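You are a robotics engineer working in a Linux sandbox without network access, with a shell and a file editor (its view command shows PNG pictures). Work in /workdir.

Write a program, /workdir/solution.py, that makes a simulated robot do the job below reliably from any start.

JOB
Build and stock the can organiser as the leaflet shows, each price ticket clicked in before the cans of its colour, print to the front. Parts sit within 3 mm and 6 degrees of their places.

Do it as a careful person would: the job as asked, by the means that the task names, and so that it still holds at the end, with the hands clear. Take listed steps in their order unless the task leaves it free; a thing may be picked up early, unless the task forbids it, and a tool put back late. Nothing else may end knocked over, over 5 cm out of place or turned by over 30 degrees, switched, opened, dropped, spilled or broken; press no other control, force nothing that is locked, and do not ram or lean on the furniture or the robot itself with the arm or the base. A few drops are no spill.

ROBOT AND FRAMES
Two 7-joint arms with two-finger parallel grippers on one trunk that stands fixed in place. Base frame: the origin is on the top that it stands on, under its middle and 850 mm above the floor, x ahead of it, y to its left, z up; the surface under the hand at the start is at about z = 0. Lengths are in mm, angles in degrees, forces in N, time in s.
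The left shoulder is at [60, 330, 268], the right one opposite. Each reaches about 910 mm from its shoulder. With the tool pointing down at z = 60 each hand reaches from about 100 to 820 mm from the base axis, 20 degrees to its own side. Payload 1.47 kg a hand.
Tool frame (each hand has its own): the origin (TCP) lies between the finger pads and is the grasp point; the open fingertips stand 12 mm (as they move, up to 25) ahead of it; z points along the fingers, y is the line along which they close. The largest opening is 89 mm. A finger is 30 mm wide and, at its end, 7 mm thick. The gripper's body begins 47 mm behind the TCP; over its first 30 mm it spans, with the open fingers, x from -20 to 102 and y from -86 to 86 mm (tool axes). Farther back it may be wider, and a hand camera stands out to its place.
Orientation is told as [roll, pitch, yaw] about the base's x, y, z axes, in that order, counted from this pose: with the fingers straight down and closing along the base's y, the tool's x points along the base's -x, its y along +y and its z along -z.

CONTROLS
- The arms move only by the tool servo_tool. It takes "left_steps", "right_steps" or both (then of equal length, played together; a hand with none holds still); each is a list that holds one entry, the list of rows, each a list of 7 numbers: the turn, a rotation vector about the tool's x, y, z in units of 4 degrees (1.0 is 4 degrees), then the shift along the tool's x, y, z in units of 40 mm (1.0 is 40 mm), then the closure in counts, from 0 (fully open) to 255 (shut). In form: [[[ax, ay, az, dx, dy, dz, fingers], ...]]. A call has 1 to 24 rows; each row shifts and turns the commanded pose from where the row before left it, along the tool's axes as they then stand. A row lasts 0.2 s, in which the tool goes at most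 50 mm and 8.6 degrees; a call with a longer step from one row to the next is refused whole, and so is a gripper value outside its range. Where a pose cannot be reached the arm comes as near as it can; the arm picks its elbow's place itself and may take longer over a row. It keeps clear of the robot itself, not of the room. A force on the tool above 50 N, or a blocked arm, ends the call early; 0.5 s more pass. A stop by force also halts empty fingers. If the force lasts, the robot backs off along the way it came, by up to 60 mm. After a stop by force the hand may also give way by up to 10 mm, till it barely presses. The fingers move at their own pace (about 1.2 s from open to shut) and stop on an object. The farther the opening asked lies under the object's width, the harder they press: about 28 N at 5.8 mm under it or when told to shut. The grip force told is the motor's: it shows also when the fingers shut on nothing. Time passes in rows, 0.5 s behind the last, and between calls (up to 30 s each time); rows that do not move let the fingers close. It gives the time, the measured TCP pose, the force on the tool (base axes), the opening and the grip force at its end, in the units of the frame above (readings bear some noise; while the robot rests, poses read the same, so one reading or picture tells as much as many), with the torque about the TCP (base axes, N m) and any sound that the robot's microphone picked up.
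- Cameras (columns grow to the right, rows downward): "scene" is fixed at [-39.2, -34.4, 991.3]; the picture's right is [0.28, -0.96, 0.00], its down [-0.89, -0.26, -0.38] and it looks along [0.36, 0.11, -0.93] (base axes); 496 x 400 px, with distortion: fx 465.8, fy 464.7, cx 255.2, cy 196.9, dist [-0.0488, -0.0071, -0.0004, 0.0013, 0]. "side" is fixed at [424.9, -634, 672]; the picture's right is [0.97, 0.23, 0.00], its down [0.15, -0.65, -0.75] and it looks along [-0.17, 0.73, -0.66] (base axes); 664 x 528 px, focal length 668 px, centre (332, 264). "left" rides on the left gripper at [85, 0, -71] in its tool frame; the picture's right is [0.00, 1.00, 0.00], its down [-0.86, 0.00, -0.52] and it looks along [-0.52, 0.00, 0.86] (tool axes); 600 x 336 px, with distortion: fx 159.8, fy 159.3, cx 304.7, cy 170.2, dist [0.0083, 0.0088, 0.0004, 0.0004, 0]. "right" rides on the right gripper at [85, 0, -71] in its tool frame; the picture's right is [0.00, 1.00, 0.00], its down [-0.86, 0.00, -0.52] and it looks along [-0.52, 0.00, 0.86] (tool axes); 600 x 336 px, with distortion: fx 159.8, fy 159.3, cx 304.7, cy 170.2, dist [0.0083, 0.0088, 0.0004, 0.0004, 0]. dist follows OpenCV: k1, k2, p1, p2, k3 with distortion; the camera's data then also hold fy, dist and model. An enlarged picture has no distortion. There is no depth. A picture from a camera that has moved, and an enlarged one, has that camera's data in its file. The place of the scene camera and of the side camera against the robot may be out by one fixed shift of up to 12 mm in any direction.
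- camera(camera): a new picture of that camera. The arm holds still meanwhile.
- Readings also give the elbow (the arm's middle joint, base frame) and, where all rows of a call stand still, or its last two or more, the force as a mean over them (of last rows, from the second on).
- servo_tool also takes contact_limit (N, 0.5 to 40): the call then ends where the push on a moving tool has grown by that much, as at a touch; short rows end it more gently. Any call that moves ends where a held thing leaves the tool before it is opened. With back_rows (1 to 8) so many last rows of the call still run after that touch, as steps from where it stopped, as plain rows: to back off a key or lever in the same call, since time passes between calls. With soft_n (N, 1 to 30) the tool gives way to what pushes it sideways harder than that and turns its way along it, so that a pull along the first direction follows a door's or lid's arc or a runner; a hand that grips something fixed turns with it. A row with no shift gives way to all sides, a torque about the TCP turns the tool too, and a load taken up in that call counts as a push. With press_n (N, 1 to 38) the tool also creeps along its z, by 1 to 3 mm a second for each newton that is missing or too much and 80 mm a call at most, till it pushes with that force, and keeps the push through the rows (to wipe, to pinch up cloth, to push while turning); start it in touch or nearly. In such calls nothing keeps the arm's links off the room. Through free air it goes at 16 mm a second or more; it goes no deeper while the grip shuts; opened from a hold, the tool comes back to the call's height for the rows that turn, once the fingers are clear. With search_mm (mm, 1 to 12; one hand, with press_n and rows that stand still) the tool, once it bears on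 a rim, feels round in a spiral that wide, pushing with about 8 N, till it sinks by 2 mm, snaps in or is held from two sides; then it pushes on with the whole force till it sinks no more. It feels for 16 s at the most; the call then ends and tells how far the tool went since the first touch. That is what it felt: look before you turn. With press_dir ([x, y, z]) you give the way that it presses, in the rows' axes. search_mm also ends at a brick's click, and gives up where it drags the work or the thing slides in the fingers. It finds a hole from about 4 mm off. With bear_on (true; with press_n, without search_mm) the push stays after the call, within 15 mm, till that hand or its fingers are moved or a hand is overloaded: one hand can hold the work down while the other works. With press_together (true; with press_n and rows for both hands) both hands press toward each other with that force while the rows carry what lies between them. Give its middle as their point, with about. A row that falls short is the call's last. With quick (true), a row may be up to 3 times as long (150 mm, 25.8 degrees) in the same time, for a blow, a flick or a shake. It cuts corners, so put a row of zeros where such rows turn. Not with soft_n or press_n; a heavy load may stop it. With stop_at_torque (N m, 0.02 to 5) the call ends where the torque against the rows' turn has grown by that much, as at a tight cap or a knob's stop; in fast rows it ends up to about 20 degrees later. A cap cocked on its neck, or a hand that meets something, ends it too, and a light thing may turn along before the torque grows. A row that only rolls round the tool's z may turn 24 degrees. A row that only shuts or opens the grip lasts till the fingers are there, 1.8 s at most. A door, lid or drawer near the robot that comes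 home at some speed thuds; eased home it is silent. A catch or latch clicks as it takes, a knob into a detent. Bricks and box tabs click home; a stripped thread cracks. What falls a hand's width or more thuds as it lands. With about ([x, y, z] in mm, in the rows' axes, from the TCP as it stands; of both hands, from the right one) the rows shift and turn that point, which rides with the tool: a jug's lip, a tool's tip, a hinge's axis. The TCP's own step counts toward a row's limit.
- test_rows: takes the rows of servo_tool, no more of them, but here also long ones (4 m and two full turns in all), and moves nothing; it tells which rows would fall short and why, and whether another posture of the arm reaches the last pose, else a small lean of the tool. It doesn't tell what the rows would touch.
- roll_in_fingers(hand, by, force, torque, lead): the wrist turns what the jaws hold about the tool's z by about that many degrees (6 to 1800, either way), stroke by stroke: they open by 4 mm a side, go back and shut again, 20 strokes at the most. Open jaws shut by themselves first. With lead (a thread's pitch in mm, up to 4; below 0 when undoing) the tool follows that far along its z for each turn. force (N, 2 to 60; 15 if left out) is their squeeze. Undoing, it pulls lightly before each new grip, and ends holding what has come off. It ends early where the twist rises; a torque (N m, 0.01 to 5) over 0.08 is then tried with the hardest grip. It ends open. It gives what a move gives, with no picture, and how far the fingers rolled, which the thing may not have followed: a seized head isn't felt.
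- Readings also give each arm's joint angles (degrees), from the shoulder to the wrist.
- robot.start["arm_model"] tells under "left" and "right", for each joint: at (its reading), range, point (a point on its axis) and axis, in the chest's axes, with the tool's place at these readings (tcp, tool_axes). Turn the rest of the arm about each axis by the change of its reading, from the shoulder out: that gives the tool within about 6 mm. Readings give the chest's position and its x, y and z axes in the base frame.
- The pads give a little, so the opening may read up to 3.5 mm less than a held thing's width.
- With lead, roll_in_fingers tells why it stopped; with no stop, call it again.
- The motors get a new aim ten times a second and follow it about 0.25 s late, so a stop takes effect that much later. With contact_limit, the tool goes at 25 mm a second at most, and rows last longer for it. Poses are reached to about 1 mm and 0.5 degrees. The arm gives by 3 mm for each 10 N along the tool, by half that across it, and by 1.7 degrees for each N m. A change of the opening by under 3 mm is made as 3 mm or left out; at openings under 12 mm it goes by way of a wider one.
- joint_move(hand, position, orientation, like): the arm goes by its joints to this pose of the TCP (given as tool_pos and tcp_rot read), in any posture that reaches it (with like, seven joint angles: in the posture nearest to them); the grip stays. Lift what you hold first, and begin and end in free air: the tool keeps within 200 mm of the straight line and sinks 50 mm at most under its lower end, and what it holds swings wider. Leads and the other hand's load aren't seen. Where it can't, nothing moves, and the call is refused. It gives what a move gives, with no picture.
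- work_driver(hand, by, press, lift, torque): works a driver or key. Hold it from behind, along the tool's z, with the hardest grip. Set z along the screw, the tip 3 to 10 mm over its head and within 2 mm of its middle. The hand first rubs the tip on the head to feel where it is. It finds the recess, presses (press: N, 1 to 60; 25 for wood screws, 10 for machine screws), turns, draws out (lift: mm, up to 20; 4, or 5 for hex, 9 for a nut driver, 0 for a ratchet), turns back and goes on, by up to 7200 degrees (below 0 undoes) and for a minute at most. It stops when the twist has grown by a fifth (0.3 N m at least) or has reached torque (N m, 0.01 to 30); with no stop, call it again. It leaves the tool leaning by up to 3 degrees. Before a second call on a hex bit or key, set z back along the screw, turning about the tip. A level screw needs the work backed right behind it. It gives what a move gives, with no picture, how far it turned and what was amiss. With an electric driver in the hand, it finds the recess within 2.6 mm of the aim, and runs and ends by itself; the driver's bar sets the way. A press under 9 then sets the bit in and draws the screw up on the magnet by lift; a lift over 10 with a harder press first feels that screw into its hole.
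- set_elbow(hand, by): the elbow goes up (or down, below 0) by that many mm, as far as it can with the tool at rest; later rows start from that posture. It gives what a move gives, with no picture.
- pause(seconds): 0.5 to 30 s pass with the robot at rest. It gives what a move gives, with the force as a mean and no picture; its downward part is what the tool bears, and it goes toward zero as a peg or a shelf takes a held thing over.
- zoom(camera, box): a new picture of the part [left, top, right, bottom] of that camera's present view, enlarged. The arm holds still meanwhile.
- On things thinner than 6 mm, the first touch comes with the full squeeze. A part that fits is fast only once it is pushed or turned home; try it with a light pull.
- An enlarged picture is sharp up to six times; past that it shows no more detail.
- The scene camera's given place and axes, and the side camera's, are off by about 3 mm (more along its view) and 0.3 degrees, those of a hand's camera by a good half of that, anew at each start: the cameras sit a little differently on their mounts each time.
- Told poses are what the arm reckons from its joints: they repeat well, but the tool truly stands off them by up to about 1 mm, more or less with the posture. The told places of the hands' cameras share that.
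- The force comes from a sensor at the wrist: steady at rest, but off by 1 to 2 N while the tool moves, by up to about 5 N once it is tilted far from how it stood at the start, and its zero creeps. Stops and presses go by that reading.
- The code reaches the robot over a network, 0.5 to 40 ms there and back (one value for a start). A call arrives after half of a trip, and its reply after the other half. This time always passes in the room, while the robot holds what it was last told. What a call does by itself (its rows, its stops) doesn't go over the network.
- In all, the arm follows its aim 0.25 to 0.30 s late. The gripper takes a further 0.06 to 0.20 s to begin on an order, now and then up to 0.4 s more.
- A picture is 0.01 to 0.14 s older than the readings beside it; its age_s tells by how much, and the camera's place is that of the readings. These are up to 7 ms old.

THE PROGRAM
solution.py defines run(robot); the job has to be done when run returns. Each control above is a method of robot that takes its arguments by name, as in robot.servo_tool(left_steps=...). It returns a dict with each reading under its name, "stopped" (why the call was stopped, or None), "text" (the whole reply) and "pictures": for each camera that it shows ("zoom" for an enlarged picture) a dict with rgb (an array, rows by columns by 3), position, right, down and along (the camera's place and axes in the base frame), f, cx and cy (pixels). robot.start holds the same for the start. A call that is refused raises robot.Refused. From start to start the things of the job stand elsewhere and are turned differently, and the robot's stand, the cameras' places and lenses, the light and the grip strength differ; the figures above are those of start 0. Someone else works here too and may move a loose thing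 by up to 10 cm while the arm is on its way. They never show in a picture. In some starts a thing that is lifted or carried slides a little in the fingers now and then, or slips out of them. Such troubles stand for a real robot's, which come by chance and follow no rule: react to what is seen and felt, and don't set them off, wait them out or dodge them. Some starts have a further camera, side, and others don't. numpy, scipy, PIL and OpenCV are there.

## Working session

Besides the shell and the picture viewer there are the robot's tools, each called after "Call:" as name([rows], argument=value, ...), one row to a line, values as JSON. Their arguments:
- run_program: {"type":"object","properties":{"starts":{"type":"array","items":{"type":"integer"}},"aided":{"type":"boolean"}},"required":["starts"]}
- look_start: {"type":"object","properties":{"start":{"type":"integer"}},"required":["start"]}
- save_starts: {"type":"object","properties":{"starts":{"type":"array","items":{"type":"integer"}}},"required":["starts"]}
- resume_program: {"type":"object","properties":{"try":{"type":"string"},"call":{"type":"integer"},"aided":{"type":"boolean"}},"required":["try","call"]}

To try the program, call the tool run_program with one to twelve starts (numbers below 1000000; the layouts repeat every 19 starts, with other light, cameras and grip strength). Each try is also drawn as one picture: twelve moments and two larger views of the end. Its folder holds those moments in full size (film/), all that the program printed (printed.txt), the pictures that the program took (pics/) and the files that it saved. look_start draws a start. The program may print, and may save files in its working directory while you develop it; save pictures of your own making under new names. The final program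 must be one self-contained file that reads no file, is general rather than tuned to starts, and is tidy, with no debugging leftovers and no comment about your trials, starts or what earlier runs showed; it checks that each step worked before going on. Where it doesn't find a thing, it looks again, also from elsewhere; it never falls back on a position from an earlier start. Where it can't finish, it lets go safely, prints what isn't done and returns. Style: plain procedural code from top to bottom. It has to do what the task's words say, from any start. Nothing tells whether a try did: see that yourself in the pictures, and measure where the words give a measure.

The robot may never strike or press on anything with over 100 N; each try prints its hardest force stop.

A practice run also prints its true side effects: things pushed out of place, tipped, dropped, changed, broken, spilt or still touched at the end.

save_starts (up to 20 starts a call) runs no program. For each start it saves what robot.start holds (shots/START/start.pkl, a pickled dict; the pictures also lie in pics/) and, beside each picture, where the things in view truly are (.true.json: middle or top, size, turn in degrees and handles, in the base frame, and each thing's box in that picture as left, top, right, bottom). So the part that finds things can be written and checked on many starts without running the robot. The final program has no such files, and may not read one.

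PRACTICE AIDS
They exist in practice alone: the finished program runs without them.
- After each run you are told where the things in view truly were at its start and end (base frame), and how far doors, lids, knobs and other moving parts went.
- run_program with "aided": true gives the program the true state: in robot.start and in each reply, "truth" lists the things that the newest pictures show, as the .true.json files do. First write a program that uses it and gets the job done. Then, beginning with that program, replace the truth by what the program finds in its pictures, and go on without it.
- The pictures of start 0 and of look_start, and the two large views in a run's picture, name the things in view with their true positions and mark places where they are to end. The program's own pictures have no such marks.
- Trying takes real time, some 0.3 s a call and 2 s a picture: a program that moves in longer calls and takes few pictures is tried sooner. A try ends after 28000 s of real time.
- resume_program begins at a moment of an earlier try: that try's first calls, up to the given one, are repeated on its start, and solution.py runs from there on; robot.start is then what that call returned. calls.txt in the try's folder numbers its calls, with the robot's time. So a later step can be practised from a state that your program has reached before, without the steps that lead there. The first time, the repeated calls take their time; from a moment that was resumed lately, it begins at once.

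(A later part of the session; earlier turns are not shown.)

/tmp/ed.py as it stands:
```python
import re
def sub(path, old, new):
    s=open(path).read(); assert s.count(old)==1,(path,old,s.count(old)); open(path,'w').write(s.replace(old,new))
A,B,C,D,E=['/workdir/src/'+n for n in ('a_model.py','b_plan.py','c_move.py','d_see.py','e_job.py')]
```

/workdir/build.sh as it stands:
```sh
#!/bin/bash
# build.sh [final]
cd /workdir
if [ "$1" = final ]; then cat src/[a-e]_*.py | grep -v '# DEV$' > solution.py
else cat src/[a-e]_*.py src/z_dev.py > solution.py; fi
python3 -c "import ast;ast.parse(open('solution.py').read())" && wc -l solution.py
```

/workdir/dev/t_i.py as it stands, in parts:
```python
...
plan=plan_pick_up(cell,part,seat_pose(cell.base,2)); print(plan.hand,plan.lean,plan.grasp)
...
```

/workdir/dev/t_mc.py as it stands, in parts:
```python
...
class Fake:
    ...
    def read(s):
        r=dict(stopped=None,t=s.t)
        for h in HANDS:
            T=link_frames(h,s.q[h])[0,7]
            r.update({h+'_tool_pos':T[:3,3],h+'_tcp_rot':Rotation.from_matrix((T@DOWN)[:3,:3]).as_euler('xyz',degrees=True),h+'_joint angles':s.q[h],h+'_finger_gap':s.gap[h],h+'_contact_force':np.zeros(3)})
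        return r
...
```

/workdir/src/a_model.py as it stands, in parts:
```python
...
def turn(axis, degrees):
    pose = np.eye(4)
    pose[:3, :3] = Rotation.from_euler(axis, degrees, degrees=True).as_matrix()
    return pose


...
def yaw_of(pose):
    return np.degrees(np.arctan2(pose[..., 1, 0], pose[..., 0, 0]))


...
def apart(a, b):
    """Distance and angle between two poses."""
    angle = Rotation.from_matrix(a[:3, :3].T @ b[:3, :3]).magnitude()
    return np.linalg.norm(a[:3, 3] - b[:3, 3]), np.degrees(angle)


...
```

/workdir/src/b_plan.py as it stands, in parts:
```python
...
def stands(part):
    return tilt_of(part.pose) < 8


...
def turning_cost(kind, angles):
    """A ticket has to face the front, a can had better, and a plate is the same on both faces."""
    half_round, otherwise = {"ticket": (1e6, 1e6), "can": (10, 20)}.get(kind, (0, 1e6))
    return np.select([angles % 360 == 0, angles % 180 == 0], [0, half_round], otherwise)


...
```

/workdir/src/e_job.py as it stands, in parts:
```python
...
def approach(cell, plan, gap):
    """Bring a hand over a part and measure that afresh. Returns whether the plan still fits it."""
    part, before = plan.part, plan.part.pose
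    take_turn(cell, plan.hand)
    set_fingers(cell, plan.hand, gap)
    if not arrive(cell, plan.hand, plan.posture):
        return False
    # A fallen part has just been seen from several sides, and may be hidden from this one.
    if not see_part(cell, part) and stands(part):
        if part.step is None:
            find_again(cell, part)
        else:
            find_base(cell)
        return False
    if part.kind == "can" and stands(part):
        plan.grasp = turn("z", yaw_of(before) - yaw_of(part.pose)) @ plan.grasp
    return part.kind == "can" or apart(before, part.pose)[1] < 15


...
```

```bash
cd /workdir && export OMP_NUM_THREADS=1 OPENBLAS_NUM_THREADS=1 && python3 - <<'E'
exec(open('/tmp/ed.py').read())
sub(E,'''    if part.kind == "can" and stands(part):
        plan.grasp = turn("z", yaw_of(before) - yaw_of(part.pose)) @ plan.grasp
    return part.kind == "can" or apart(before, part.pose)[1] < 15
''','''    turned = apart(before, part.pose)[1]
    if part.kind != "can" or not stands(part):
        return turned < 15
    # A can may be gripped however it is turned, but its label is worth one new plan.
    plan.grasp = turn("z", yaw_of(before) - yaw_of(part.pose)) @ plan.grasp
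    part.misses += int(turned > 7)
    return turned <= 7 or part.misses > 1
''')
sub(B,'"can": (10, 20)','"can": (18, 24)')
E
(for s in 1913 1932 1951 1912 1902; do python3 dev/t_mc.py $s $((s+1)); done > /tmp/a0.txt & for s in 1916 1935 1954 1918 1937; do python3 dev/t_mc.py $s $((s+1)); done > /tmp/a1.txt; wait); cat /tmp/a0.txt /tmp/a1.txt | cut -c1-170
```

```text
1913 ok near 60 30 43 58 42 slid 0 x0 maxcost 22 tight 0 stopovers 0 t 460 cpu 22 [] []
1932 ok near 60 30 45 59 40 slid 0 x0 maxcost 22 tight 0 stopovers 0 t 424 cpu 17 [] []
1951 ok near 60 60 57 60 42 slid 0 x0 maxcost 26 tight 0 stopovers 0 t 423 cpu 18 [-180] []
1912 ok near 60 60 50 55 57 slid -26 x1 maxcost 16 tight 0 stopovers 0 t 457 cpu 20 [] []
1902 ok near 60 60 25 52 43 slid 0 x0 maxcost 16 tight 1 stopovers 1 t 489 cpu 27 [] []
1916 ok near 60 60 60 58 39 slid 0 x0 maxcost 20 tight 0 stopovers 0 t 450 cpu 21 [] []
1935 ok near 60 60 60 57 37 slid 0 x0 maxcost 22 tight 0 stopovers 0 t 435 cpu 19 [] []
1954 ok near 60 60 60 58 36 slid 0 x0 maxcost 18 tight 0 stopovers 0 t 465 cpu 19 [] []
1918 ok near 60 60 31 58 56 slid 0 x0 maxcost 26 tight 0 stopovers 1 t 489 cpu 26 [] []
1937 ok near 60 60 39 59 47 slid 0 x0 maxcost 26 tight 0 stopovers 1 t 528 cpu 32 [] []
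```

```bash
cd /workdir && ./build.sh && cat dev/x_drop6.py >> solution.py && rm -rf runs/036_*/pics runs/037_*/pics && df -h . | tail -1
```

```text
2500 solution.py
/dev/vda        252G  3.0G   79G   4% /
```

Call:
run_program(starts=[107,108,109,110,111,112,113,114,122,123,106,102])

```text
start 107: the program ran to its end; ended at 871 s after 611 calls; force stops 0; side effects: none; picture: runs/041_start107/film.png
truly, at the start (base frame, mm): organiser base middle [322.0, 221.0, 9.0], turned 3.0 degrees; lane divider middle [349.0, 548.0, 39.0], turned 0.0 degrees; lane divider middle [349.0, 492.0, 39.0], turned 0.0 degrees; lane divider middle [349.0, 436.0, 39.0], turned 0.0 degrees; lane divider middle [349.0, 380.0, 39.0], turned 0.0 degrees; low stop middle [199.0, 536.0, 31.0], turned -90.0 degrees; low stop middle [199.0, 464.0, 31.0], turned -90.0 degrees; low stop middle [199.0, 392.0, 31.0], turned -90.0 degrees; tall stop middle [244.0, 536.0, 49.0], turned -90.0 degrees; tall stop middle [244.0, 464.0, 49.0], turned -90.0 degrees; tall stop middle [244.0, 392.0, 49.0], turned -90.0 degrees; stout can middle [280.0, -129.0, 72.0], turned 0.0 degrees; stout can middle [373.0, 30.0, 72.0], turned -72.0 degrees; pale ale can middle [280.0, 15.0, 72.0], turned 25.0 degrees; pale ale can middle [380.0, -57.0, 72.0], turned 0.0 degrees; pilsner can middle [280.0, -57.0, 72.0], turned 50.0 degrees
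truly, at the end (base frame, mm): organiser base middle [305.0, 224.0, 9.0], turned 5.0 degrees; lane divider middle [403.0, 241.0, 41.0], turned -85.0 degrees; lane divider middle [337.0, 235.0, 41.0], turned -85.0 degrees; lane divider middle [272.0, 229.0, 41.0], turned -85.0 degrees; lane divider middle [206.0, 223.0, 41.0], turned -85.0 degrees; low stop middle [376.0, 176.0, 33.0], turned -175.0 degrees; low stop middle [310.0, 170.0, 33.0], turned -175.0 degrees; low stop middle [245.0, 164.0, 33.0], turned -175.0 degrees; tall stop middle [300.0, 286.0, 51.0], turned -175.0 degrees; tall stop middle [365.0, 292.0, 51.0], turned -175.0 degrees; tall stop middle [234.0, 280.0, 51.0], turned -175.0 degrees; stout can middle [237.0, 250.0, 74.0], turned 92.0 degrees; stout can middle [241.0, 195.0, 74.0], turned 97.0 degrees; pale ale can middle [308.0, 201.0, 74.0], turned 95.0 degrees; pale ale can middle [304.0, 255.0, 74.0], turned 98.0 degrees; pilsner can middle [374.0, 207.0, 74.0], turned 94.0 degrees
The organiser is built and stocked.

start 108: the program ran to its end; ended at 946 s after 656 calls; force stops 0; side effects: none; picture: runs/041_start108/film.png
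truly, at the start (base frame, mm): organiser base middle [254.0, 233.0, 9.0], turned 8.0 degrees; lane divider middle [355.0, 591.0, 39.0], turned 0.0 degrees; lane divider middle [355.0, 535.0, 39.0], turned 0.0 degrees; lane divider middle [355.0, 479.0, 39.0], turned 0.0 degrees; lane divider middle [355.0, 423.0, 39.0], turned 0.0 degrees; low stop middle [205.0, 579.0, 31.0], turned -90.0 degrees; low stop middle [205.0, 507.0, 31.0], turned -90.0 degrees; low stop middle [205.0, 435.0, 31.0], turned -90.0 degrees; tall stop middle [250.0, 579.0, 49.0], turned -90.0 degrees; tall stop middle [250.0, 507.0, 49.0], turned -90.0 degrees; tall stop middle [250.0, 435.0, 49.0], turned -90.0 degrees; stout can middle [280.0, -79.0, 72.0], turned 0.0 degrees; stout can middle [380.0, 65.0, 72.0], turned -25.0 degrees; pale ale can middle [280.0, 65.0, 72.0], turned 25.0 degrees; pale ale can middle [380.0, -7.0, 72.0], turned 0.0 degrees; pilsner can middle [280.0, -7.0, 72.0], turned 50.0 degrees
truly, at the end (base frame, mm): organiser base middle [254.0, 233.0, 9.0], turned 8.0 degrees; lane divider middle [351.0, 254.0, 41.0], turned -82.0 degrees; lane divider middle [286.0, 245.0, 41.0], turned -82.0 degrees; lane divider middle [220.0, 237.0, 41.0], turned -82.0 degrees; lane divider middle [155.0, 227.0, 41.0], turned 98.0 degrees; low stop middle [327.0, 188.0, 33.0], turned -172.0 degrees; low stop middle [261.0, 180.0, 33.0], turned -172.0 degrees; low stop middle [196.0, 170.0, 33.0], turned -172.0 degrees; tall stop middle [245.0, 294.0, 51.0], turned -173.0 degrees; tall stop middle [311.0, 303.0, 51.0], turned -172.0 degrees; tall stop middle [181.0, 286.0, 51.0], turned -172.0 degrees; stout can middle [185.0, 255.0, 74.0], turned 95.0 degrees; stout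 can middle [191.0, 200.0, 74.0], turned 97.0 degrees; pale ale can middle [258.0, 209.0, 74.0], turned 96.0 degrees; pale ale can middle [250.0, 265.0, 74.0], turned 97.0 degrees; pilsner can middle [323.0, 218.0, 74.0], turned 99.0 degrees
The organiser is built and stocked.

start 109: the program ran to its end; ended at 547 s after 376 calls; force stops 0; side effects: none; picture: runs/041_start109/film.png
truly, at the start (base frame, mm): organiser base middle [334.0, 101.0, 9.0], turned -91.0 degrees; lane divider middle [355.0, 441.0, 39.0], turned 0.0 degrees; lane divider middle [355.0, 385.0, 39.0], turned 0.0 degrees; lane divider middle [355.0, 329.0, 39.0], turned 0.0 degrees; lane divider middle [355.0, 273.0, 39.0], turned 0.0 degrees; low stop middle [205.0, 429.0, 31.0], turned -90.0 degrees; low stop middle [205.0, 357.0, 31.0], turned -90.0 degrees; low stop middle [205.0, 285.0, 31.0], turned -90.0 degrees; tall stop middle [250.0, 429.0, 49.0], turned -90.0 degrees; tall stop middle [250.0, 357.0, 49.0], turned -90.0 degrees; tall stop middle [250.0, 285.0, 49.0], turned -90.0 degrees; stout can middle [280.0, -229.0, 72.0], turned 0.0 degrees; stout can middle [397.0, -86.0, 72.0], turned -103.0 degrees; pale ale can middle [290.0, -68.0, 72.0], turned -82.0 degrees; pale ale can middle [380.0, -157.0, 72.0], turned 0.0 degrees; pilsner can middle [280.0, -157.0, 72.0], turned 50.0 degrees
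truly, at the end (base frame, mm): organiser base middle [334.0, 101.0, 9.0], turned -91.0 degrees; lane divider middle [341.0, 2.0, 41.0], turned 0.0 degrees; lane divider middle [341.0, 68.0, 43.0], turned 179.0 degrees; lane divider middle [343.0, 134.0, 41.0], turned 180.0 degrees; lane divider middle [344.0, 200.0, 41.0], turned 0.0 degrees; low stop middle [279.0, 36.0, 33.0], turned 90.0 degrees; low stop middle [280.0, 103.0, 33.0], turned -91.0 degrees; low stop middle [281.0, 168.0, 33.0], turned -90.0 degrees; tall stop middle [396.0, 100.0, 51.0], turned -91.0 degrees; tall stop middle [442.0, 43.0, 20.0], turned -90.0 degrees; tall stop middle [397.0, 167.0, 51.0], turned -91.0 degrees; stout can middle [280.0, -229.0, 72.0], turned 0.0 degrees; stout can middle [397.0, -86.0, 72.0], turned -103.0 degrees; pale ale can middle [290.0, -68.0, 72.0], turned -82.0 degrees; pale ale can middle [380.0, -157.0, 72.0], turned 0.0 degrees; pilsner can middle [280.0, -157.0, 72.0], turned 50.0 degrees
Stopped: no hand can bring a red tall stop to its place
Not in place: red tall stop, orange can, blue can, black can, orange can, blue can, black can, blue ticket, orange ticket, black ticket

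start 110: the program ran to its end; ended at 570 s after 407 calls; force stops 0; side effects: none; picture: runs/041_start110/film.png
truly, at the start (base frame, mm): organiser base middle [357.0, 263.0, 9.0], turned -91.0 degrees; lane divider middle [396.0, 597.0, 39.0], turned 1.0 degrees; lane divider middle [397.0, 541.0, 39.0], turned 1.0 degrees; lane divider middle [399.0, 485.0, 39.0], turned 1.0 degrees; lane divider middle [400.0, 429.0, 39.0], turned 1.0 degrees; low stop middle [246.0, 582.0, 31.0], turned -89.0 degrees; low stop middle [248.0, 510.0, 31.0], turned -89.0 degrees; low stop middle [250.0, 438.0, 31.0], turned -89.0 degrees; tall stop middle [291.0, 583.0, 49.0], turned -89.0 degrees; tall stop middle [293.0, 511.0, 49.0], turned -89.0 degrees; tall stop middle [295.0, 439.0, 49.0], turned -89.0 degrees; stout can middle [324.0, -71.0, 72.0], turned -5.0 degrees; stout can middle [435.0, 64.0, 72.0], turned -30.0 degrees; pale ale can middle [335.0, 72.0, 72.0], turned 20.0 degrees; pale ale can middle [429.0, -7.0, 72.0], turned -5.0 degrees; pilsner can middle [330.0, 1.0, 72.0], turned 45.0 degrees
truly, at the end (base frame, mm): organiser base middle [357.0, 263.0, 9.0], turned -91.0 degrees; lane divider middle [362.0, 164.0, 41.0], turned -1.0 degrees; lane divider middle [364.0, 229.0, 41.0], turned -1.0 degrees; lane divider middle [365.0, 296.0, 41.0], turned -1.0 degrees; lane divider middle [367.0, 362.0, 41.0], turned -1.0 degrees; low stop middle [301.0, 198.0, 33.0], turned -92.0 degrees; low stop middle [303.0, 263.0, 33.0], turned -91.0 degrees; low stop middle [304.0, 330.0, 33.0], turned -91.0 degrees; tall stop middle [422.0, 262.0, 51.0], turned -91.0 degrees; tall stop middle [417.0, 195.0, 51.0], turned -92.0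 degrees; tall stop middle [420.0, 328.0, 51.0], turned -91.0 degrees; stout can middle [391.0, 328.0, 74.0], turned -1.0 degrees; stout can middle [508.0, 139.0, 31.0], turned -169.0 degrees; pale ale can middle [333.0, 262.0, 74.0], turned 0.0 degrees; pale ale can middle [389.0, 262.0, 74.0], turned 0.0 degrees; pilsner can middle [332.0, 196.0, 74.0], turned 0.0 degrees
Stopped: no hand can bring a black can to its place
Not in place: black can, blue ticket, orange ticket, black ticket

start 111: the program ran to its end; ended at 791 s after 575 calls; force stops 0; side effects: none; picture: runs/041_start111/film.png
truly, at the start (base frame, mm): organiser base middle [265.0, 246.0, 9.0], turned -2.0 degrees; lane divider middle [355.0, 591.0, 39.0], turned 0.0 degrees; lane divider middle [355.0, 535.0, 39.0], turned 0.0 degrees; lane divider middle [355.0, 479.0, 39.0], turned 0.0 degrees; lane divider middle [355.0, 423.0, 39.0], turned 0.0 degrees; low stop middle [205.0, 579.0, 31.0], turned -90.0 degrees; low stop middle [205.0, 507.0, 31.0], turned -90.0 degrees; low stop middle [205.0, 435.0, 31.0], turned -90.0 degrees; tall stop middle [250.0, 579.0, 49.0], turned -90.0 degrees; tall stop middle [250.0, 507.0, 49.0], turned -90.0 degrees; tall stop middle [250.0, 435.0, 49.0], turned -90.0 degrees; stout can middle [280.0, -79.0, 72.0], turned 0.0 degrees; stout can middle [380.0, 65.0, 72.0], turned -25.0 degrees; pale ale can middle [280.0, 65.0, 72.0], turned 25.0 degrees; pale ale can middle [380.0, -7.0, 72.0], turned 0.0 degrees; pilsner can middle [280.0, -7.0, 72.0], turned 50.0 degrees
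truly, at the end (base frame, mm): organiser base middle [265.0, 246.0, 9.0], turned -2.0 degrees; lane divider middle [364.0, 250.0, 41.0], turned -91.0 degrees; lane divider middle [298.0, 253.0, 41.0], turned -92.0 degrees; lane divider middle [233.0, 254.0, 41.0], turned 88.0 degrees; lane divider middle [166.0, 256.0, 41.0], turned 88.0 degrees; low stop middle [330.0, 190.0, 33.0], turned 178.0 degrees; low stop middle [264.0, 192.0, 33.0], turned 179.0 degrees; low stop middle [198.0, 194.0, 33.0], turned 178.0 degrees; tall stop middle [267.0, 308.0, 51.0], turned 179.0 degrees; tall stop middle [333.0, 306.0, 51.0], turned 179.0 degrees; tall stop middle [201.0, 310.0, 51.0], turned 179.0 degrees; stout can middle [200.0, 279.0, 74.0], turned 87.0 degrees; stout can middle [199.0, 225.0, 74.0], turned 89.0 degrees; pale ale can middle [264.0, 222.0, 74.0], turned 87.0 degrees; pale ale can middle [266.0, 276.0, 74.0], turned 91.0 degrees; pilsner can middle [330.0, 220.0, 74.0], turned 88.0 degrees
The organiser is built and stocked.

start 112: the program ran to its end; ended at 897 s after 631 calls; force stops 0; side effects: none; picture: runs/041_start112/film.png
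truly, at the start (base frame, mm): organiser base middle [286.0, 256.0, 9.0], turned -90.0 degrees; lane divider middle [355.0, 591.0, 39.0], turned 0.0 degrees; lane divider middle [355.0, 535.0, 39.0], turned 0.0 degrees; lane divider middle [355.0, 479.0, 39.0], turned 0.0 degrees; lane divider middle [355.0, 423.0, 39.0], turned 0.0 degrees; low stop middle [205.0, 579.0, 31.0], turned -90.0 degrees; low stop middle [205.0, 507.0, 31.0], turned -90.0 degrees; low stop middle [205.0, 435.0, 31.0], turned -90.0 degrees; tall stop middle [250.0, 579.0, 49.0], turned -90.0 degrees; tall stop middle [250.0, 507.0, 49.0], turned -90.0 degrees; tall stop middle [250.0, 435.0, 49.0], turned -90.0 degrees; stout can middle [273.0, -70.0, 72.0], turned -4.0 degrees; stout can middle [383.0, 67.0, 72.0], turned -29.0 degrees; pale ale can middle [283.0, 74.0, 72.0], turned 21.0 degrees; pale ale can middle [378.0, -5.0, 72.0], turned -4.0 degrees; pilsner can middle [278.0, 2.0, 72.0], turned 46.0 degrees
truly, at the end (base frame, mm): organiser base middle [327.0, 256.0, 9.0], turned -90.0 degrees; lane divider middle [334.0, 157.0, 41.0], turned 179.0 degrees; lane divider middle [334.0, 223.0, 41.0], turned -1.0 degrees; lane divider middle [335.0, 289.0, 41.0], turned 0.0 degrees; lane divider middle [335.0, 355.0, 41.0], turned 0.0 degrees; low stop middle [273.0, 191.0, 33.0], turned -90.0 degrees; low stop middle [273.0, 257.0, 33.0], turned 90.0 degrees; low stop middle [274.0, 322.0, 33.0], turned 90.0 degrees; tall stop middle [389.0, 256.0, 51.0], turned -90.0 degrees; tall stop middle [389.0, 190.0, 51.0], turned -90.0 degrees; tall stop middle [390.0, 321.0, 51.0], turned -90.0 degrees; stout can middle [360.0, 322.0, 74.0], turned 0.0 degrees; stout can middle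 [305.0, 323.0, 74.0], turned -4.0 degrees; pale ale can middle [305.0, 256.0, 74.0], turned -3.0 degrees; pale ale can middle [359.0, 256.0, 74.0], turned 1.0 degrees; pilsner can middle [304.0, 190.0, 74.0], turned -1.0 degrees
The organiser is built and stocked.

start 113: the program ran to its end; ended at 1430 s after 975 calls; force stops 0; side effects: none; picture: runs/041_start113/film.png
truly, at the start (base frame, mm): organiser base middle [233.0, 45.0, 9.0], turned 167.0 degrees; lane divider middle [363.0, 394.0, 39.0], turned -5.0 degrees; lane divider middle [358.0, 339.0, 39.0], turned -5.0 degrees; lane divider middle [353.0, 283.0, 39.0], turned -5.0 degrees; lane divider middle [348.0, 227.0, 39.0], turned -5.0 degrees; low stop middle [213.0, 396.0, 31.0], turned -95.0 degrees; low stop middle [206.0, 324.0, 31.0], turned -95.0 degrees; low stop middle [200.0, 252.0, 31.0], turned -95.0 degrees; tall stop middle [258.0, 392.0, 49.0], turned -95.0 degrees; tall stop middle [251.0, 320.0, 49.0], turned -95.0 degrees; tall stop middle [245.0, 248.0, 49.0], turned -95.0 degrees; stout can middle [278.0, -274.0, 72.0], turned -2.0 degrees; stout can middle [383.0, -134.0, 72.0], turned -27.0 degrees; pale ale can middle [283.0, -130.0, 72.0], turned 23.0 degrees; pale ale can middle [381.0, -205.0, 72.0], turned -2.0 degrees; pilsner can middle [281.0, -202.0, 72.0], turned 48.0 degrees
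truly, at the end (base frame, mm): organiser base middle [233.0, 45.0, 9.0], turned 167.0 degrees; lane divider middle [134.0, 59.0, 41.0], turned -103.0 degrees; lane divider middle [197.0, 46.0, 41.0], turned -103.0 degrees; lane divider middle [264.0, 29.0, 41.0], turned -103.0 degrees; lane divider middle [328.0, 16.0, 41.0], turned -103.0 degrees; low stop middle [181.0, 113.0, 33.0], turned -13.0 degrees; low stop middle [246.0, 98.0, 33.0], turned -13.0 degrees; low stop middle [309.0, 83.0, 33.0], turned 168.0 degrees; tall stop middle [220.0, -12.0, 51.0], turned -13.0 degrees; tall stop middle [154.0, -1.0, 51.0], turned -12.0 degrees; tall stop middle [283.0, -30.0, 51.0], turned 167.0 degrees; stout can middle [290.0, -1.0, 74.0], turned -102.0 degrees; stout can middle [384.0, -135.0, 72.0], turned -27.0 degrees; pale ale can middle [238.0, 70.0, 74.0], turned -103.0 degrees; pale ale can middle [226.0, 19.0, 74.0], turned -94.0 degrees; pilsner can middle [161.0, 29.0, 74.0], turned -103.0 degrees
Stopped: the can could not be put in
Not in place: red tall stop, white divider, blue can, black can, blue ticket, orange ticket, black ticket

start 114: the program ran to its end; ended at 707 s after 467 calls; force stops 0; side effects: none; picture: runs/041_start114/film.png
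truly, at the start (base frame, mm): organiser base middle [287.0, 57.0, 9.0], turned -89.0 degrees; lane divider middle [355.0, 391.0, 39.0], turned 0.0 degrees; lane divider middle [355.0, 335.0, 39.0], turned 0.0 degrees; lane divider middle [355.0, 279.0, 39.0], turned 0.0 degrees; lane divider middle [355.0, 223.0, 39.0], turned 0.0 degrees; low stop middle [205.0, 379.0, 31.0], turned -90.0 degrees; low stop middle [205.0, 307.0, 31.0], turned -90.0 degrees; low stop middle [205.0, 235.0, 31.0], turned -90.0 degrees; tall stop middle [250.0, 379.0, 49.0], turned -90.0 degrees; tall stop middle [250.0, 307.0, 49.0], turned -90.0 degrees; tall stop middle [250.0, 235.0, 49.0], turned -90.0 degrees; stout can middle [285.0, -274.0, 72.0], turned 4.0 degrees; stout can middle [375.0, -124.0, 72.0], turned -21.0 degrees; pale ale can middle [276.0, -130.0, 72.0], turned 29.0 degrees; pale ale can middle [380.0, -196.0, 72.0], turned 4.0 degrees; pilsner can middle [280.0, -202.0, 72.0], turned 54.0 degrees
truly, at the end (base frame, mm): organiser base middle [287.0, 57.0, 9.0], turned -89.0 degrees; lane divider middle [295.0, -41.0, 41.0], turned -180.0 degrees; lane divider middle [295.0, 25.0, 41.0], turned -179.0 degrees; lane divider middle [295.0, 91.0, 41.0], turned -179.0 degrees; lane divider middle [293.0, 157.0, 41.0], turned 1.0 degrees; low stop middle [233.0, -9.0, 33.0], turned 91.0 degrees; low stop middle [232.0, 57.0, 33.0], turned -89.0 degrees; low stop middle [232.0, 123.0, 33.0], turned -90.0 degrees; tall stop middle [348.0, 59.0, 51.0], turned -89.0 degrees; tall stop middle [349.0, -7.0, 51.0], turned -89.0 degrees; tall stop middle [348.0, 124.0, 51.0], turned -90.0 degrees; stout can middle [285.0, -274.0, 72.0], turned 4.0 degrees; stout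 can middle [375.0, -124.0, 72.0], turned -21.0 degrees; pale ale can middle [276.0, -130.0, 72.0], turned 29.0 degrees; pale ale can middle [319.0, 58.0, 74.0], turned 0.0 degrees; pilsner can middle [280.0, -202.0, 72.0], turned 54.0 degrees
Stopped: the can does not go into its place
Not in place: blue can, black can, orange can, blue can, black can, blue ticket, orange ticket, black ticket

start 122: the program ran to its end; ended at 1197 s after 756 calls; force stops 0; side effects: none; picture: runs/041_start122/film.png
truly, at the start (base frame, mm): organiser base middle [256.0, 259.0, 9.0], turned -87.0 degrees; lane divider middle [355.0, 591.0, 39.0], turned 0.0 degrees; lane divider middle [355.0, 535.0, 39.0], turned 0.0 degrees; lane divider middle [355.0, 479.0, 39.0], turned 0.0 degrees; lane divider middle [355.0, 423.0, 39.0], turned 0.0 degrees; low stop middle [205.0, 579.0, 31.0], turned -90.0 degrees; low stop middle [205.0, 507.0, 31.0], turned -90.0 degrees; low stop middle [205.0, 435.0, 31.0], turned -90.0 degrees; tall stop middle [250.0, 579.0, 49.0], turned -90.0 degrees; tall stop middle [250.0, 507.0, 49.0], turned -90.0 degrees; tall stop middle [250.0, 435.0, 49.0], turned -90.0 degrees; stout can middle [280.0, -79.0, 72.0], turned 0.0 degrees; stout can middle [380.0, 65.0, 72.0], turned -25.0 degrees; pale ale can middle [267.0, 82.0, 72.0], turned -157.0 degrees; pale ale can middle [380.0, -7.0, 72.0], turned 0.0 degrees; pilsner can middle [280.0, -7.0, 72.0], turned 50.0 degrees
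truly, at the end (base frame, mm): organiser base middle [327.0, 260.0, 9.0], turned -87.0 degrees; lane divider middle [341.0, 161.0, 41.0], turned -177.0 degrees; lane divider middle [338.0, 227.0, 41.0], turned -177.0 degrees; lane divider middle [334.0, 293.0, 41.0], turned -177.0 degrees; lane divider middle [331.0, 359.0, 41.0], turned 3.0 degrees; low stop middle [277.0, 191.0, 33.0], turned -87.0 degrees; low stop middle [274.0, 257.0, 33.0], turned -87.0 degrees; low stop middle [270.0, 323.0, 33.0], turned -87.0 degrees; tall stop middle [389.0, 263.0, 51.0], turned -87.0 degrees; tall stop middle [393.0, 197.0, 51.0], turned -87.0 degrees; tall stop middle [386.0, 328.0, 51.0], turned -87.0 degrees; stout can middle [288.0, -174.0, 26.0], turned 148.0 degrees; stout can middle [356.0, 327.0, 74.0], turned 1.0 degrees; pale ale can middle [360.0, 262.0, 74.0], turned 5.0 degrees; pale ale can middle [305.0, 258.0, 74.0], turned 2.0 degrees; pilsner can middle [307.0, 192.0, 74.0], turned 5.0 degrees
Stopped: no hand can bring a black can to its place
Not in place: black can, blue ticket, orange ticket, black ticket

start 123: the program ran to its end; ended at 562 s after 370 calls; force stops 0; side effects: none; picture: runs/041_start123/film.png
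truly, at the start (base frame, mm): organiser base middle [266.0, 151.0, 9.0], turned -93.0 degrees; lane divider middle [351.0, 487.0, 39.0], turned -5.0 degrees; lane divider middle [346.0, 431.0, 39.0], turned -5.0 degrees; lane divider middle [341.0, 375.0, 39.0], turned -5.0 degrees; lane divider middle [335.0, 319.0, 39.0], turned -5.0 degrees; low stop middle [201.0, 489.0, 31.0], turned -95.0 degrees; low stop middle [194.0, 417.0, 31.0], turned -95.0 degrees; low stop middle [187.0, 346.0, 31.0], turned -95.0 degrees; tall stop middle [246.0, 485.0, 49.0], turned -95.0 degrees; tall stop middle [239.0, 413.0, 49.0], turned -95.0 degrees; tall stop middle [232.0, 341.0, 49.0], turned -95.0 degrees; stout can middle [280.0, -179.0, 72.0], turned 0.0 degrees; stout can middle [370.0, -26.0, 72.0], turned -90.0 degrees; pale ale can middle [280.0, -35.0, 72.0], turned 25.0 degrees; pale ale can middle [380.0, -107.0, 72.0], turned 0.0 degrees; pilsner can middle [280.0, -107.0, 72.0], turned 50.0 degrees
truly, at the end (base frame, mm): organiser base middle [266.0, 150.0, 9.0], turned -92.0 degrees; lane divider middle [270.0, 50.0, 41.0], turned 178.0 degrees; lane divider middle [273.0, 117.0, 41.0], turned 178.0 degrees; lane divider middle [276.0, 183.0, 41.0], turned 178.0 degrees; lane divider middle [278.0, 249.0, 41.0], turned -2.0 degrees; low stop middle [209.0, 86.0, 33.0], turned 88.0 degrees; low stop middle [212.0, 152.0, 33.0], turned -92.0 degrees; low stop middle [215.0, 218.0, 33.0], turned 88.0 degrees; tall stop middle [328.0, 148.0, 51.0], turned -92.0 degrees; tall stop middle [426.0, 64.0, 2.0], turned -90.0 degrees; tall stop middle [331.0, 214.0, 51.0], turned -93.0 degrees; stout can middle [280.0, -179.0, 72.0], turned 0.0 degrees; stout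 can middle [370.0, -26.0, 72.0], turned -90.0 degrees; pale ale can middle [280.0, -35.0, 72.0], turned 25.0 degrees; pale ale can middle [268.0, 81.0, 44.0], turned 91.0 degrees; pilsner can middle [280.0, -107.0, 72.0], turned 50.0 degrees
Stopped: no hand can bring a red tall stop to its place
Not in place: red tall stop, orange can, blue can, black can, orange can, blue can, black can, blue ticket, orange ticket, black ticket

start 106: the program ran to its end; ended at 1103 s after 739 calls; force stops 0; side effects: none; picture: runs/041_start106/film.png
truly, at the start (base frame, mm): organiser base middle [326.0, 107.0, 9.0], turned -93.0 degrees; lane divider middle [390.0, 439.0, 39.0], turned -1.0 degrees; lane divider middle [389.0, 383.0, 39.0], turned -1.0 degrees; lane divider middle [388.0, 327.0, 39.0], turned -1.0 degrees; lane divider middle [386.0, 271.0, 39.0], turned -1.0 degrees; low stop middle [240.0, 431.0, 31.0], turned -91.0 degrees; low stop middle [238.0, 359.0, 31.0], turned -91.0 degrees; low stop middle [237.0, 287.0, 31.0], turned -91.0 degrees; tall stop middle [285.0, 430.0, 49.0], turned -91.0 degrees; tall stop middle [283.0, 358.0, 49.0], turned -91.0 degrees; tall stop middle [282.0, 286.0, 49.0], turned -91.0 degrees; stout can middle [330.0, -226.0, 72.0], turned -1.0 degrees; stout can middle [434.0, -85.0, 72.0], turned -26.0 degrees; pale ale can middle [334.0, -82.0, 72.0], turned 24.0 degrees; pale ale can middle [432.0, -157.0, 72.0], turned -1.0 degrees; pilsner can middle [332.0, -154.0, 72.0], turned 49.0 degrees
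truly, at the end (base frame, mm): organiser base middle [326.0, 107.0, 9.0], turned -94.0 degrees; lane divider middle [326.0, 8.0, 41.0], turned -4.0 degrees; lane divider middle [332.0, 73.0, 41.0], turned 176.0 degrees; lane divider middle [336.0, 139.0, 41.0], turned 176.0 degrees; lane divider middle [341.0, 205.0, 41.0], turned -4.0 degrees; low stop middle [267.0, 45.0, 33.0], turned 86.0 degrees; low stop middle [272.0, 111.0, 33.0], turned -94.0 degrees; low stop middle [276.0, 177.0, 33.0], turned -94.0 degrees; tall stop middle [388.0, 102.0, 51.0], turned -94.0 degrees; tall stop middle [383.0, 37.0, 51.0], turned -94.0 degrees; tall stop middle [392.0, 169.0, 51.0], turned -94.0 degrees; stout can middle [306.0, 174.0, 74.0], turned -4.0 degrees; stout can middle [362.0, 170.0, 74.0], turned -4.0 degrees; pale ale can middle [302.0, 108.0, 74.0], turned -1.0 degrees; pale ale can middle [357.0, 104.0, 74.0], turned -3.0 degrees; pilsner can middle [298.0, 44.0, 74.0], turned -2.0 degrees
The organiser is built and stocked.

start 102: the program ran to its end; ended at 536 s after 381 calls; force stops 0; side effects: none; picture: runs/041_start102/film.png
truly, at the start (base frame, mm): organiser base middle [316.0, 103.0, 9.0], turned -87.0 degrees; lane divider middle [358.0, 447.0, 39.0], turned 2.0 degrees; lane divider middle [360.0, 391.0, 39.0], turned 2.0 degrees; lane divider middle [362.0, 335.0, 39.0], turned 2.0 degrees; lane divider middle [365.0, 279.0, 39.0], turned 2.0 degrees; low stop middle [208.0, 429.0, 31.0], turned -88.0 degrees; low stop middle [211.0, 357.0, 31.0], turned -88.0 degrees; low stop middle [214.0, 285.0, 31.0], turned -88.0 degrees; tall stop middle [253.0, 431.0, 49.0], turned -88.0 degrees; tall stop middle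 [256.0, 359.0, 49.0], turned -88.0 degrees; tall stop middle [259.0, 287.0, 49.0], turned -88.0 degrees; stout can middle [280.0, -229.0, 72.0], turned 0.0 degrees; stout can middle [370.0, -77.0, 72.0], turned 81.0 degrees; pale ale can middle [272.0, -69.0, 72.0], turned -31.0 degrees; pale ale can middle [380.0, -157.0, 72.0], turned 0.0 degrees; pilsner can middle [280.0, -157.0, 72.0], turned 50.0 degrees
truly, at the end (base frame, mm): organiser base middle [316.0, 103.0, 9.0], turned -87.0 degrees; lane divider middle [328.0, 4.0, 41.0], turned -177.0 degrees; lane divider middle [326.0, 70.0, 41.0], turned 3.0 degrees; lane divider middle [322.0, 136.0, 41.0], turned -177.0 degrees; lane divider middle [319.0, 202.0, 41.0], turned 3.0 degrees; low stop middle [265.0, 35.0, 33.0], turned 93.0 degrees; low stop middle [261.0, 100.0, 33.0], turned -87.0 degrees; low stop middle [258.0, 166.0, 33.0], turned -87.0 degrees; tall stop middle [378.0, 106.0, 51.0], turned -87.0 degrees; tall stop middle [381.0, 40.0, 51.0], turned -87.0 degrees; tall stop middle [374.0, 172.0, 51.0], turned -87.0 degrees; stout can middle [344.0, 169.0, 74.0], turned 3.0 degrees; stout can middle [370.0, -77.0, 72.0], turned 82.0 degrees; pale ale can middle [347.0, 105.0, 74.0], turned 3.0 degrees; pale ale can middle [446.0, 37.0, 27.0], turned 12.0 degrees; pilsner can middle [280.0, -157.0, 72.0], turned 50.0 degrees
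Stopped: no hand can bring a orange can to its place
Not in place: orange can, blue can, black can, blue ticket, orange ticket, black ticket
```

```bash
cd /workdir && for k in 114 109 113; do echo "== $k"; grep -aE "FORCED|lean \(fallen|shove|HANDED|TROUBLE|GRIP FAILED|OUT OF|NO WAY|NO DELIVERY|REFUSED|STOP|RIGHTING" runs/041_start$k/log.txt | cut -c1-220 | head -50; done; grep -a "leant on" runs/041_*/replies.txt | cut -c1-200 | head
```

```text
== 114
 397 #300 v55 FORCED DROP lift 0 (384.5 -267.3 207.2) 22.2
 423 #322 v61 11 can blue right lean (fallen 27.1 1 53 9.7 17) cost 42.3  None
 446 #331 v62 NO DELIVERY None
 473 #344 v62 HANDED OVER True
 479 #347 v62 NO DELIVERY None
 502 #359 v62 HANDED OVER True
 509 #363 v62 NO DELIVERY None
 531 #376 v62 HANDED OVER True
 534 #378 v62 NO DELIVERY None
 556 #389 v62 HANDED OVER True
 564 #393 v62 NO DELIVERY None
 583 #404 v62 HANDED OVER True
 586 #406 v62 NO DELIVERY None
 605 #418 v62 HANDED OVER True
 612 #420 v62 NO DELIVERY None
 631 #431 v62 HANDED OVER True
 634 #433 v62 NO DELIVERY None
 655 #444 v62 HANDED OVER True
 662 #446 v62 NO DELIVERY None
 682 #457 v62 HANDED OVER True
 685 #459 v62 TROUBLE Traceback (most recent call last):
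== 109
 221 #163 v35 STOP servo_tool stopped in row 4 (right hand): the held thing left the tool; the commanded pose is now the measured one
 265 #191 v40 STOP servo_tool stopped in row 5 (left hand): the held thing left the tool; the commanded pose is now the measured one
 286 #212 v46 4 low stop green left lean (fallen 0.00 1 52 10.0 39) cost 41.0  None
 308 #224 v48 NO DELIVERY None
 331 #236 v48 HANDED OVER True
 443 #311 v58 ~STOP servo_tool stopped in row 2 (left hand): it sank and bears again, or is held from two sides; the commanded pose is now th
 524 #374 v73 OUT OF ITS PLACE
 524 #374 v73 TROUBLE Traceback (most recent call last):
== 113
  94 #86 v24 RIGHTING 0
 253 #191 v38 STOP servo_tool stopped in row 5 (right hand): the held thing left the tool; the commanded pose is now the measured one
 284 #217 v44 5 low stop green right lean (fallen 16.7 1 52 9.0 3) cost 48.6  None
 320 #237 v46 NO DELIVERY None
 342 #249 v46 HANDED OVER True
 480 #349 v63 RIGHTING 0
 549 #392 v68 FORCED DROP transit 0.82 (199.5 -32.3 225.4) 9.3
 600 #424 v75 RIGHTING 0
 602 #427 v76 RIGHTING 7
 631 #446 v79 GRIP FAILED 6.0 <195.2 -32.9 113.0|21.5> 64.9
 738 #515 v90 FORCED DROP transit 0.40 (279.1 -54.3 215.9) 18.5
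 784 #543 v97 RIGHTING 0
 786 #546 v98 RIGHTING 7
 786 #546 v98 13 can orange left lean (fallen 33.2 1 53 5.7 11) cost 47.5  None
 800 #554 v99 NO DELIVERY None
 835 #568 v99 HANDED OVER True
 839 #571 v99 NO DELIVERY <379.8 -205.8 16.0|-3.0>
 897 #608 v104 GRIP FAILED 5.9 <190.7 -22.0 112.9|82.3> 63.9
1423 #972 v198 TROUBLE Traceback (most recent call last):
```

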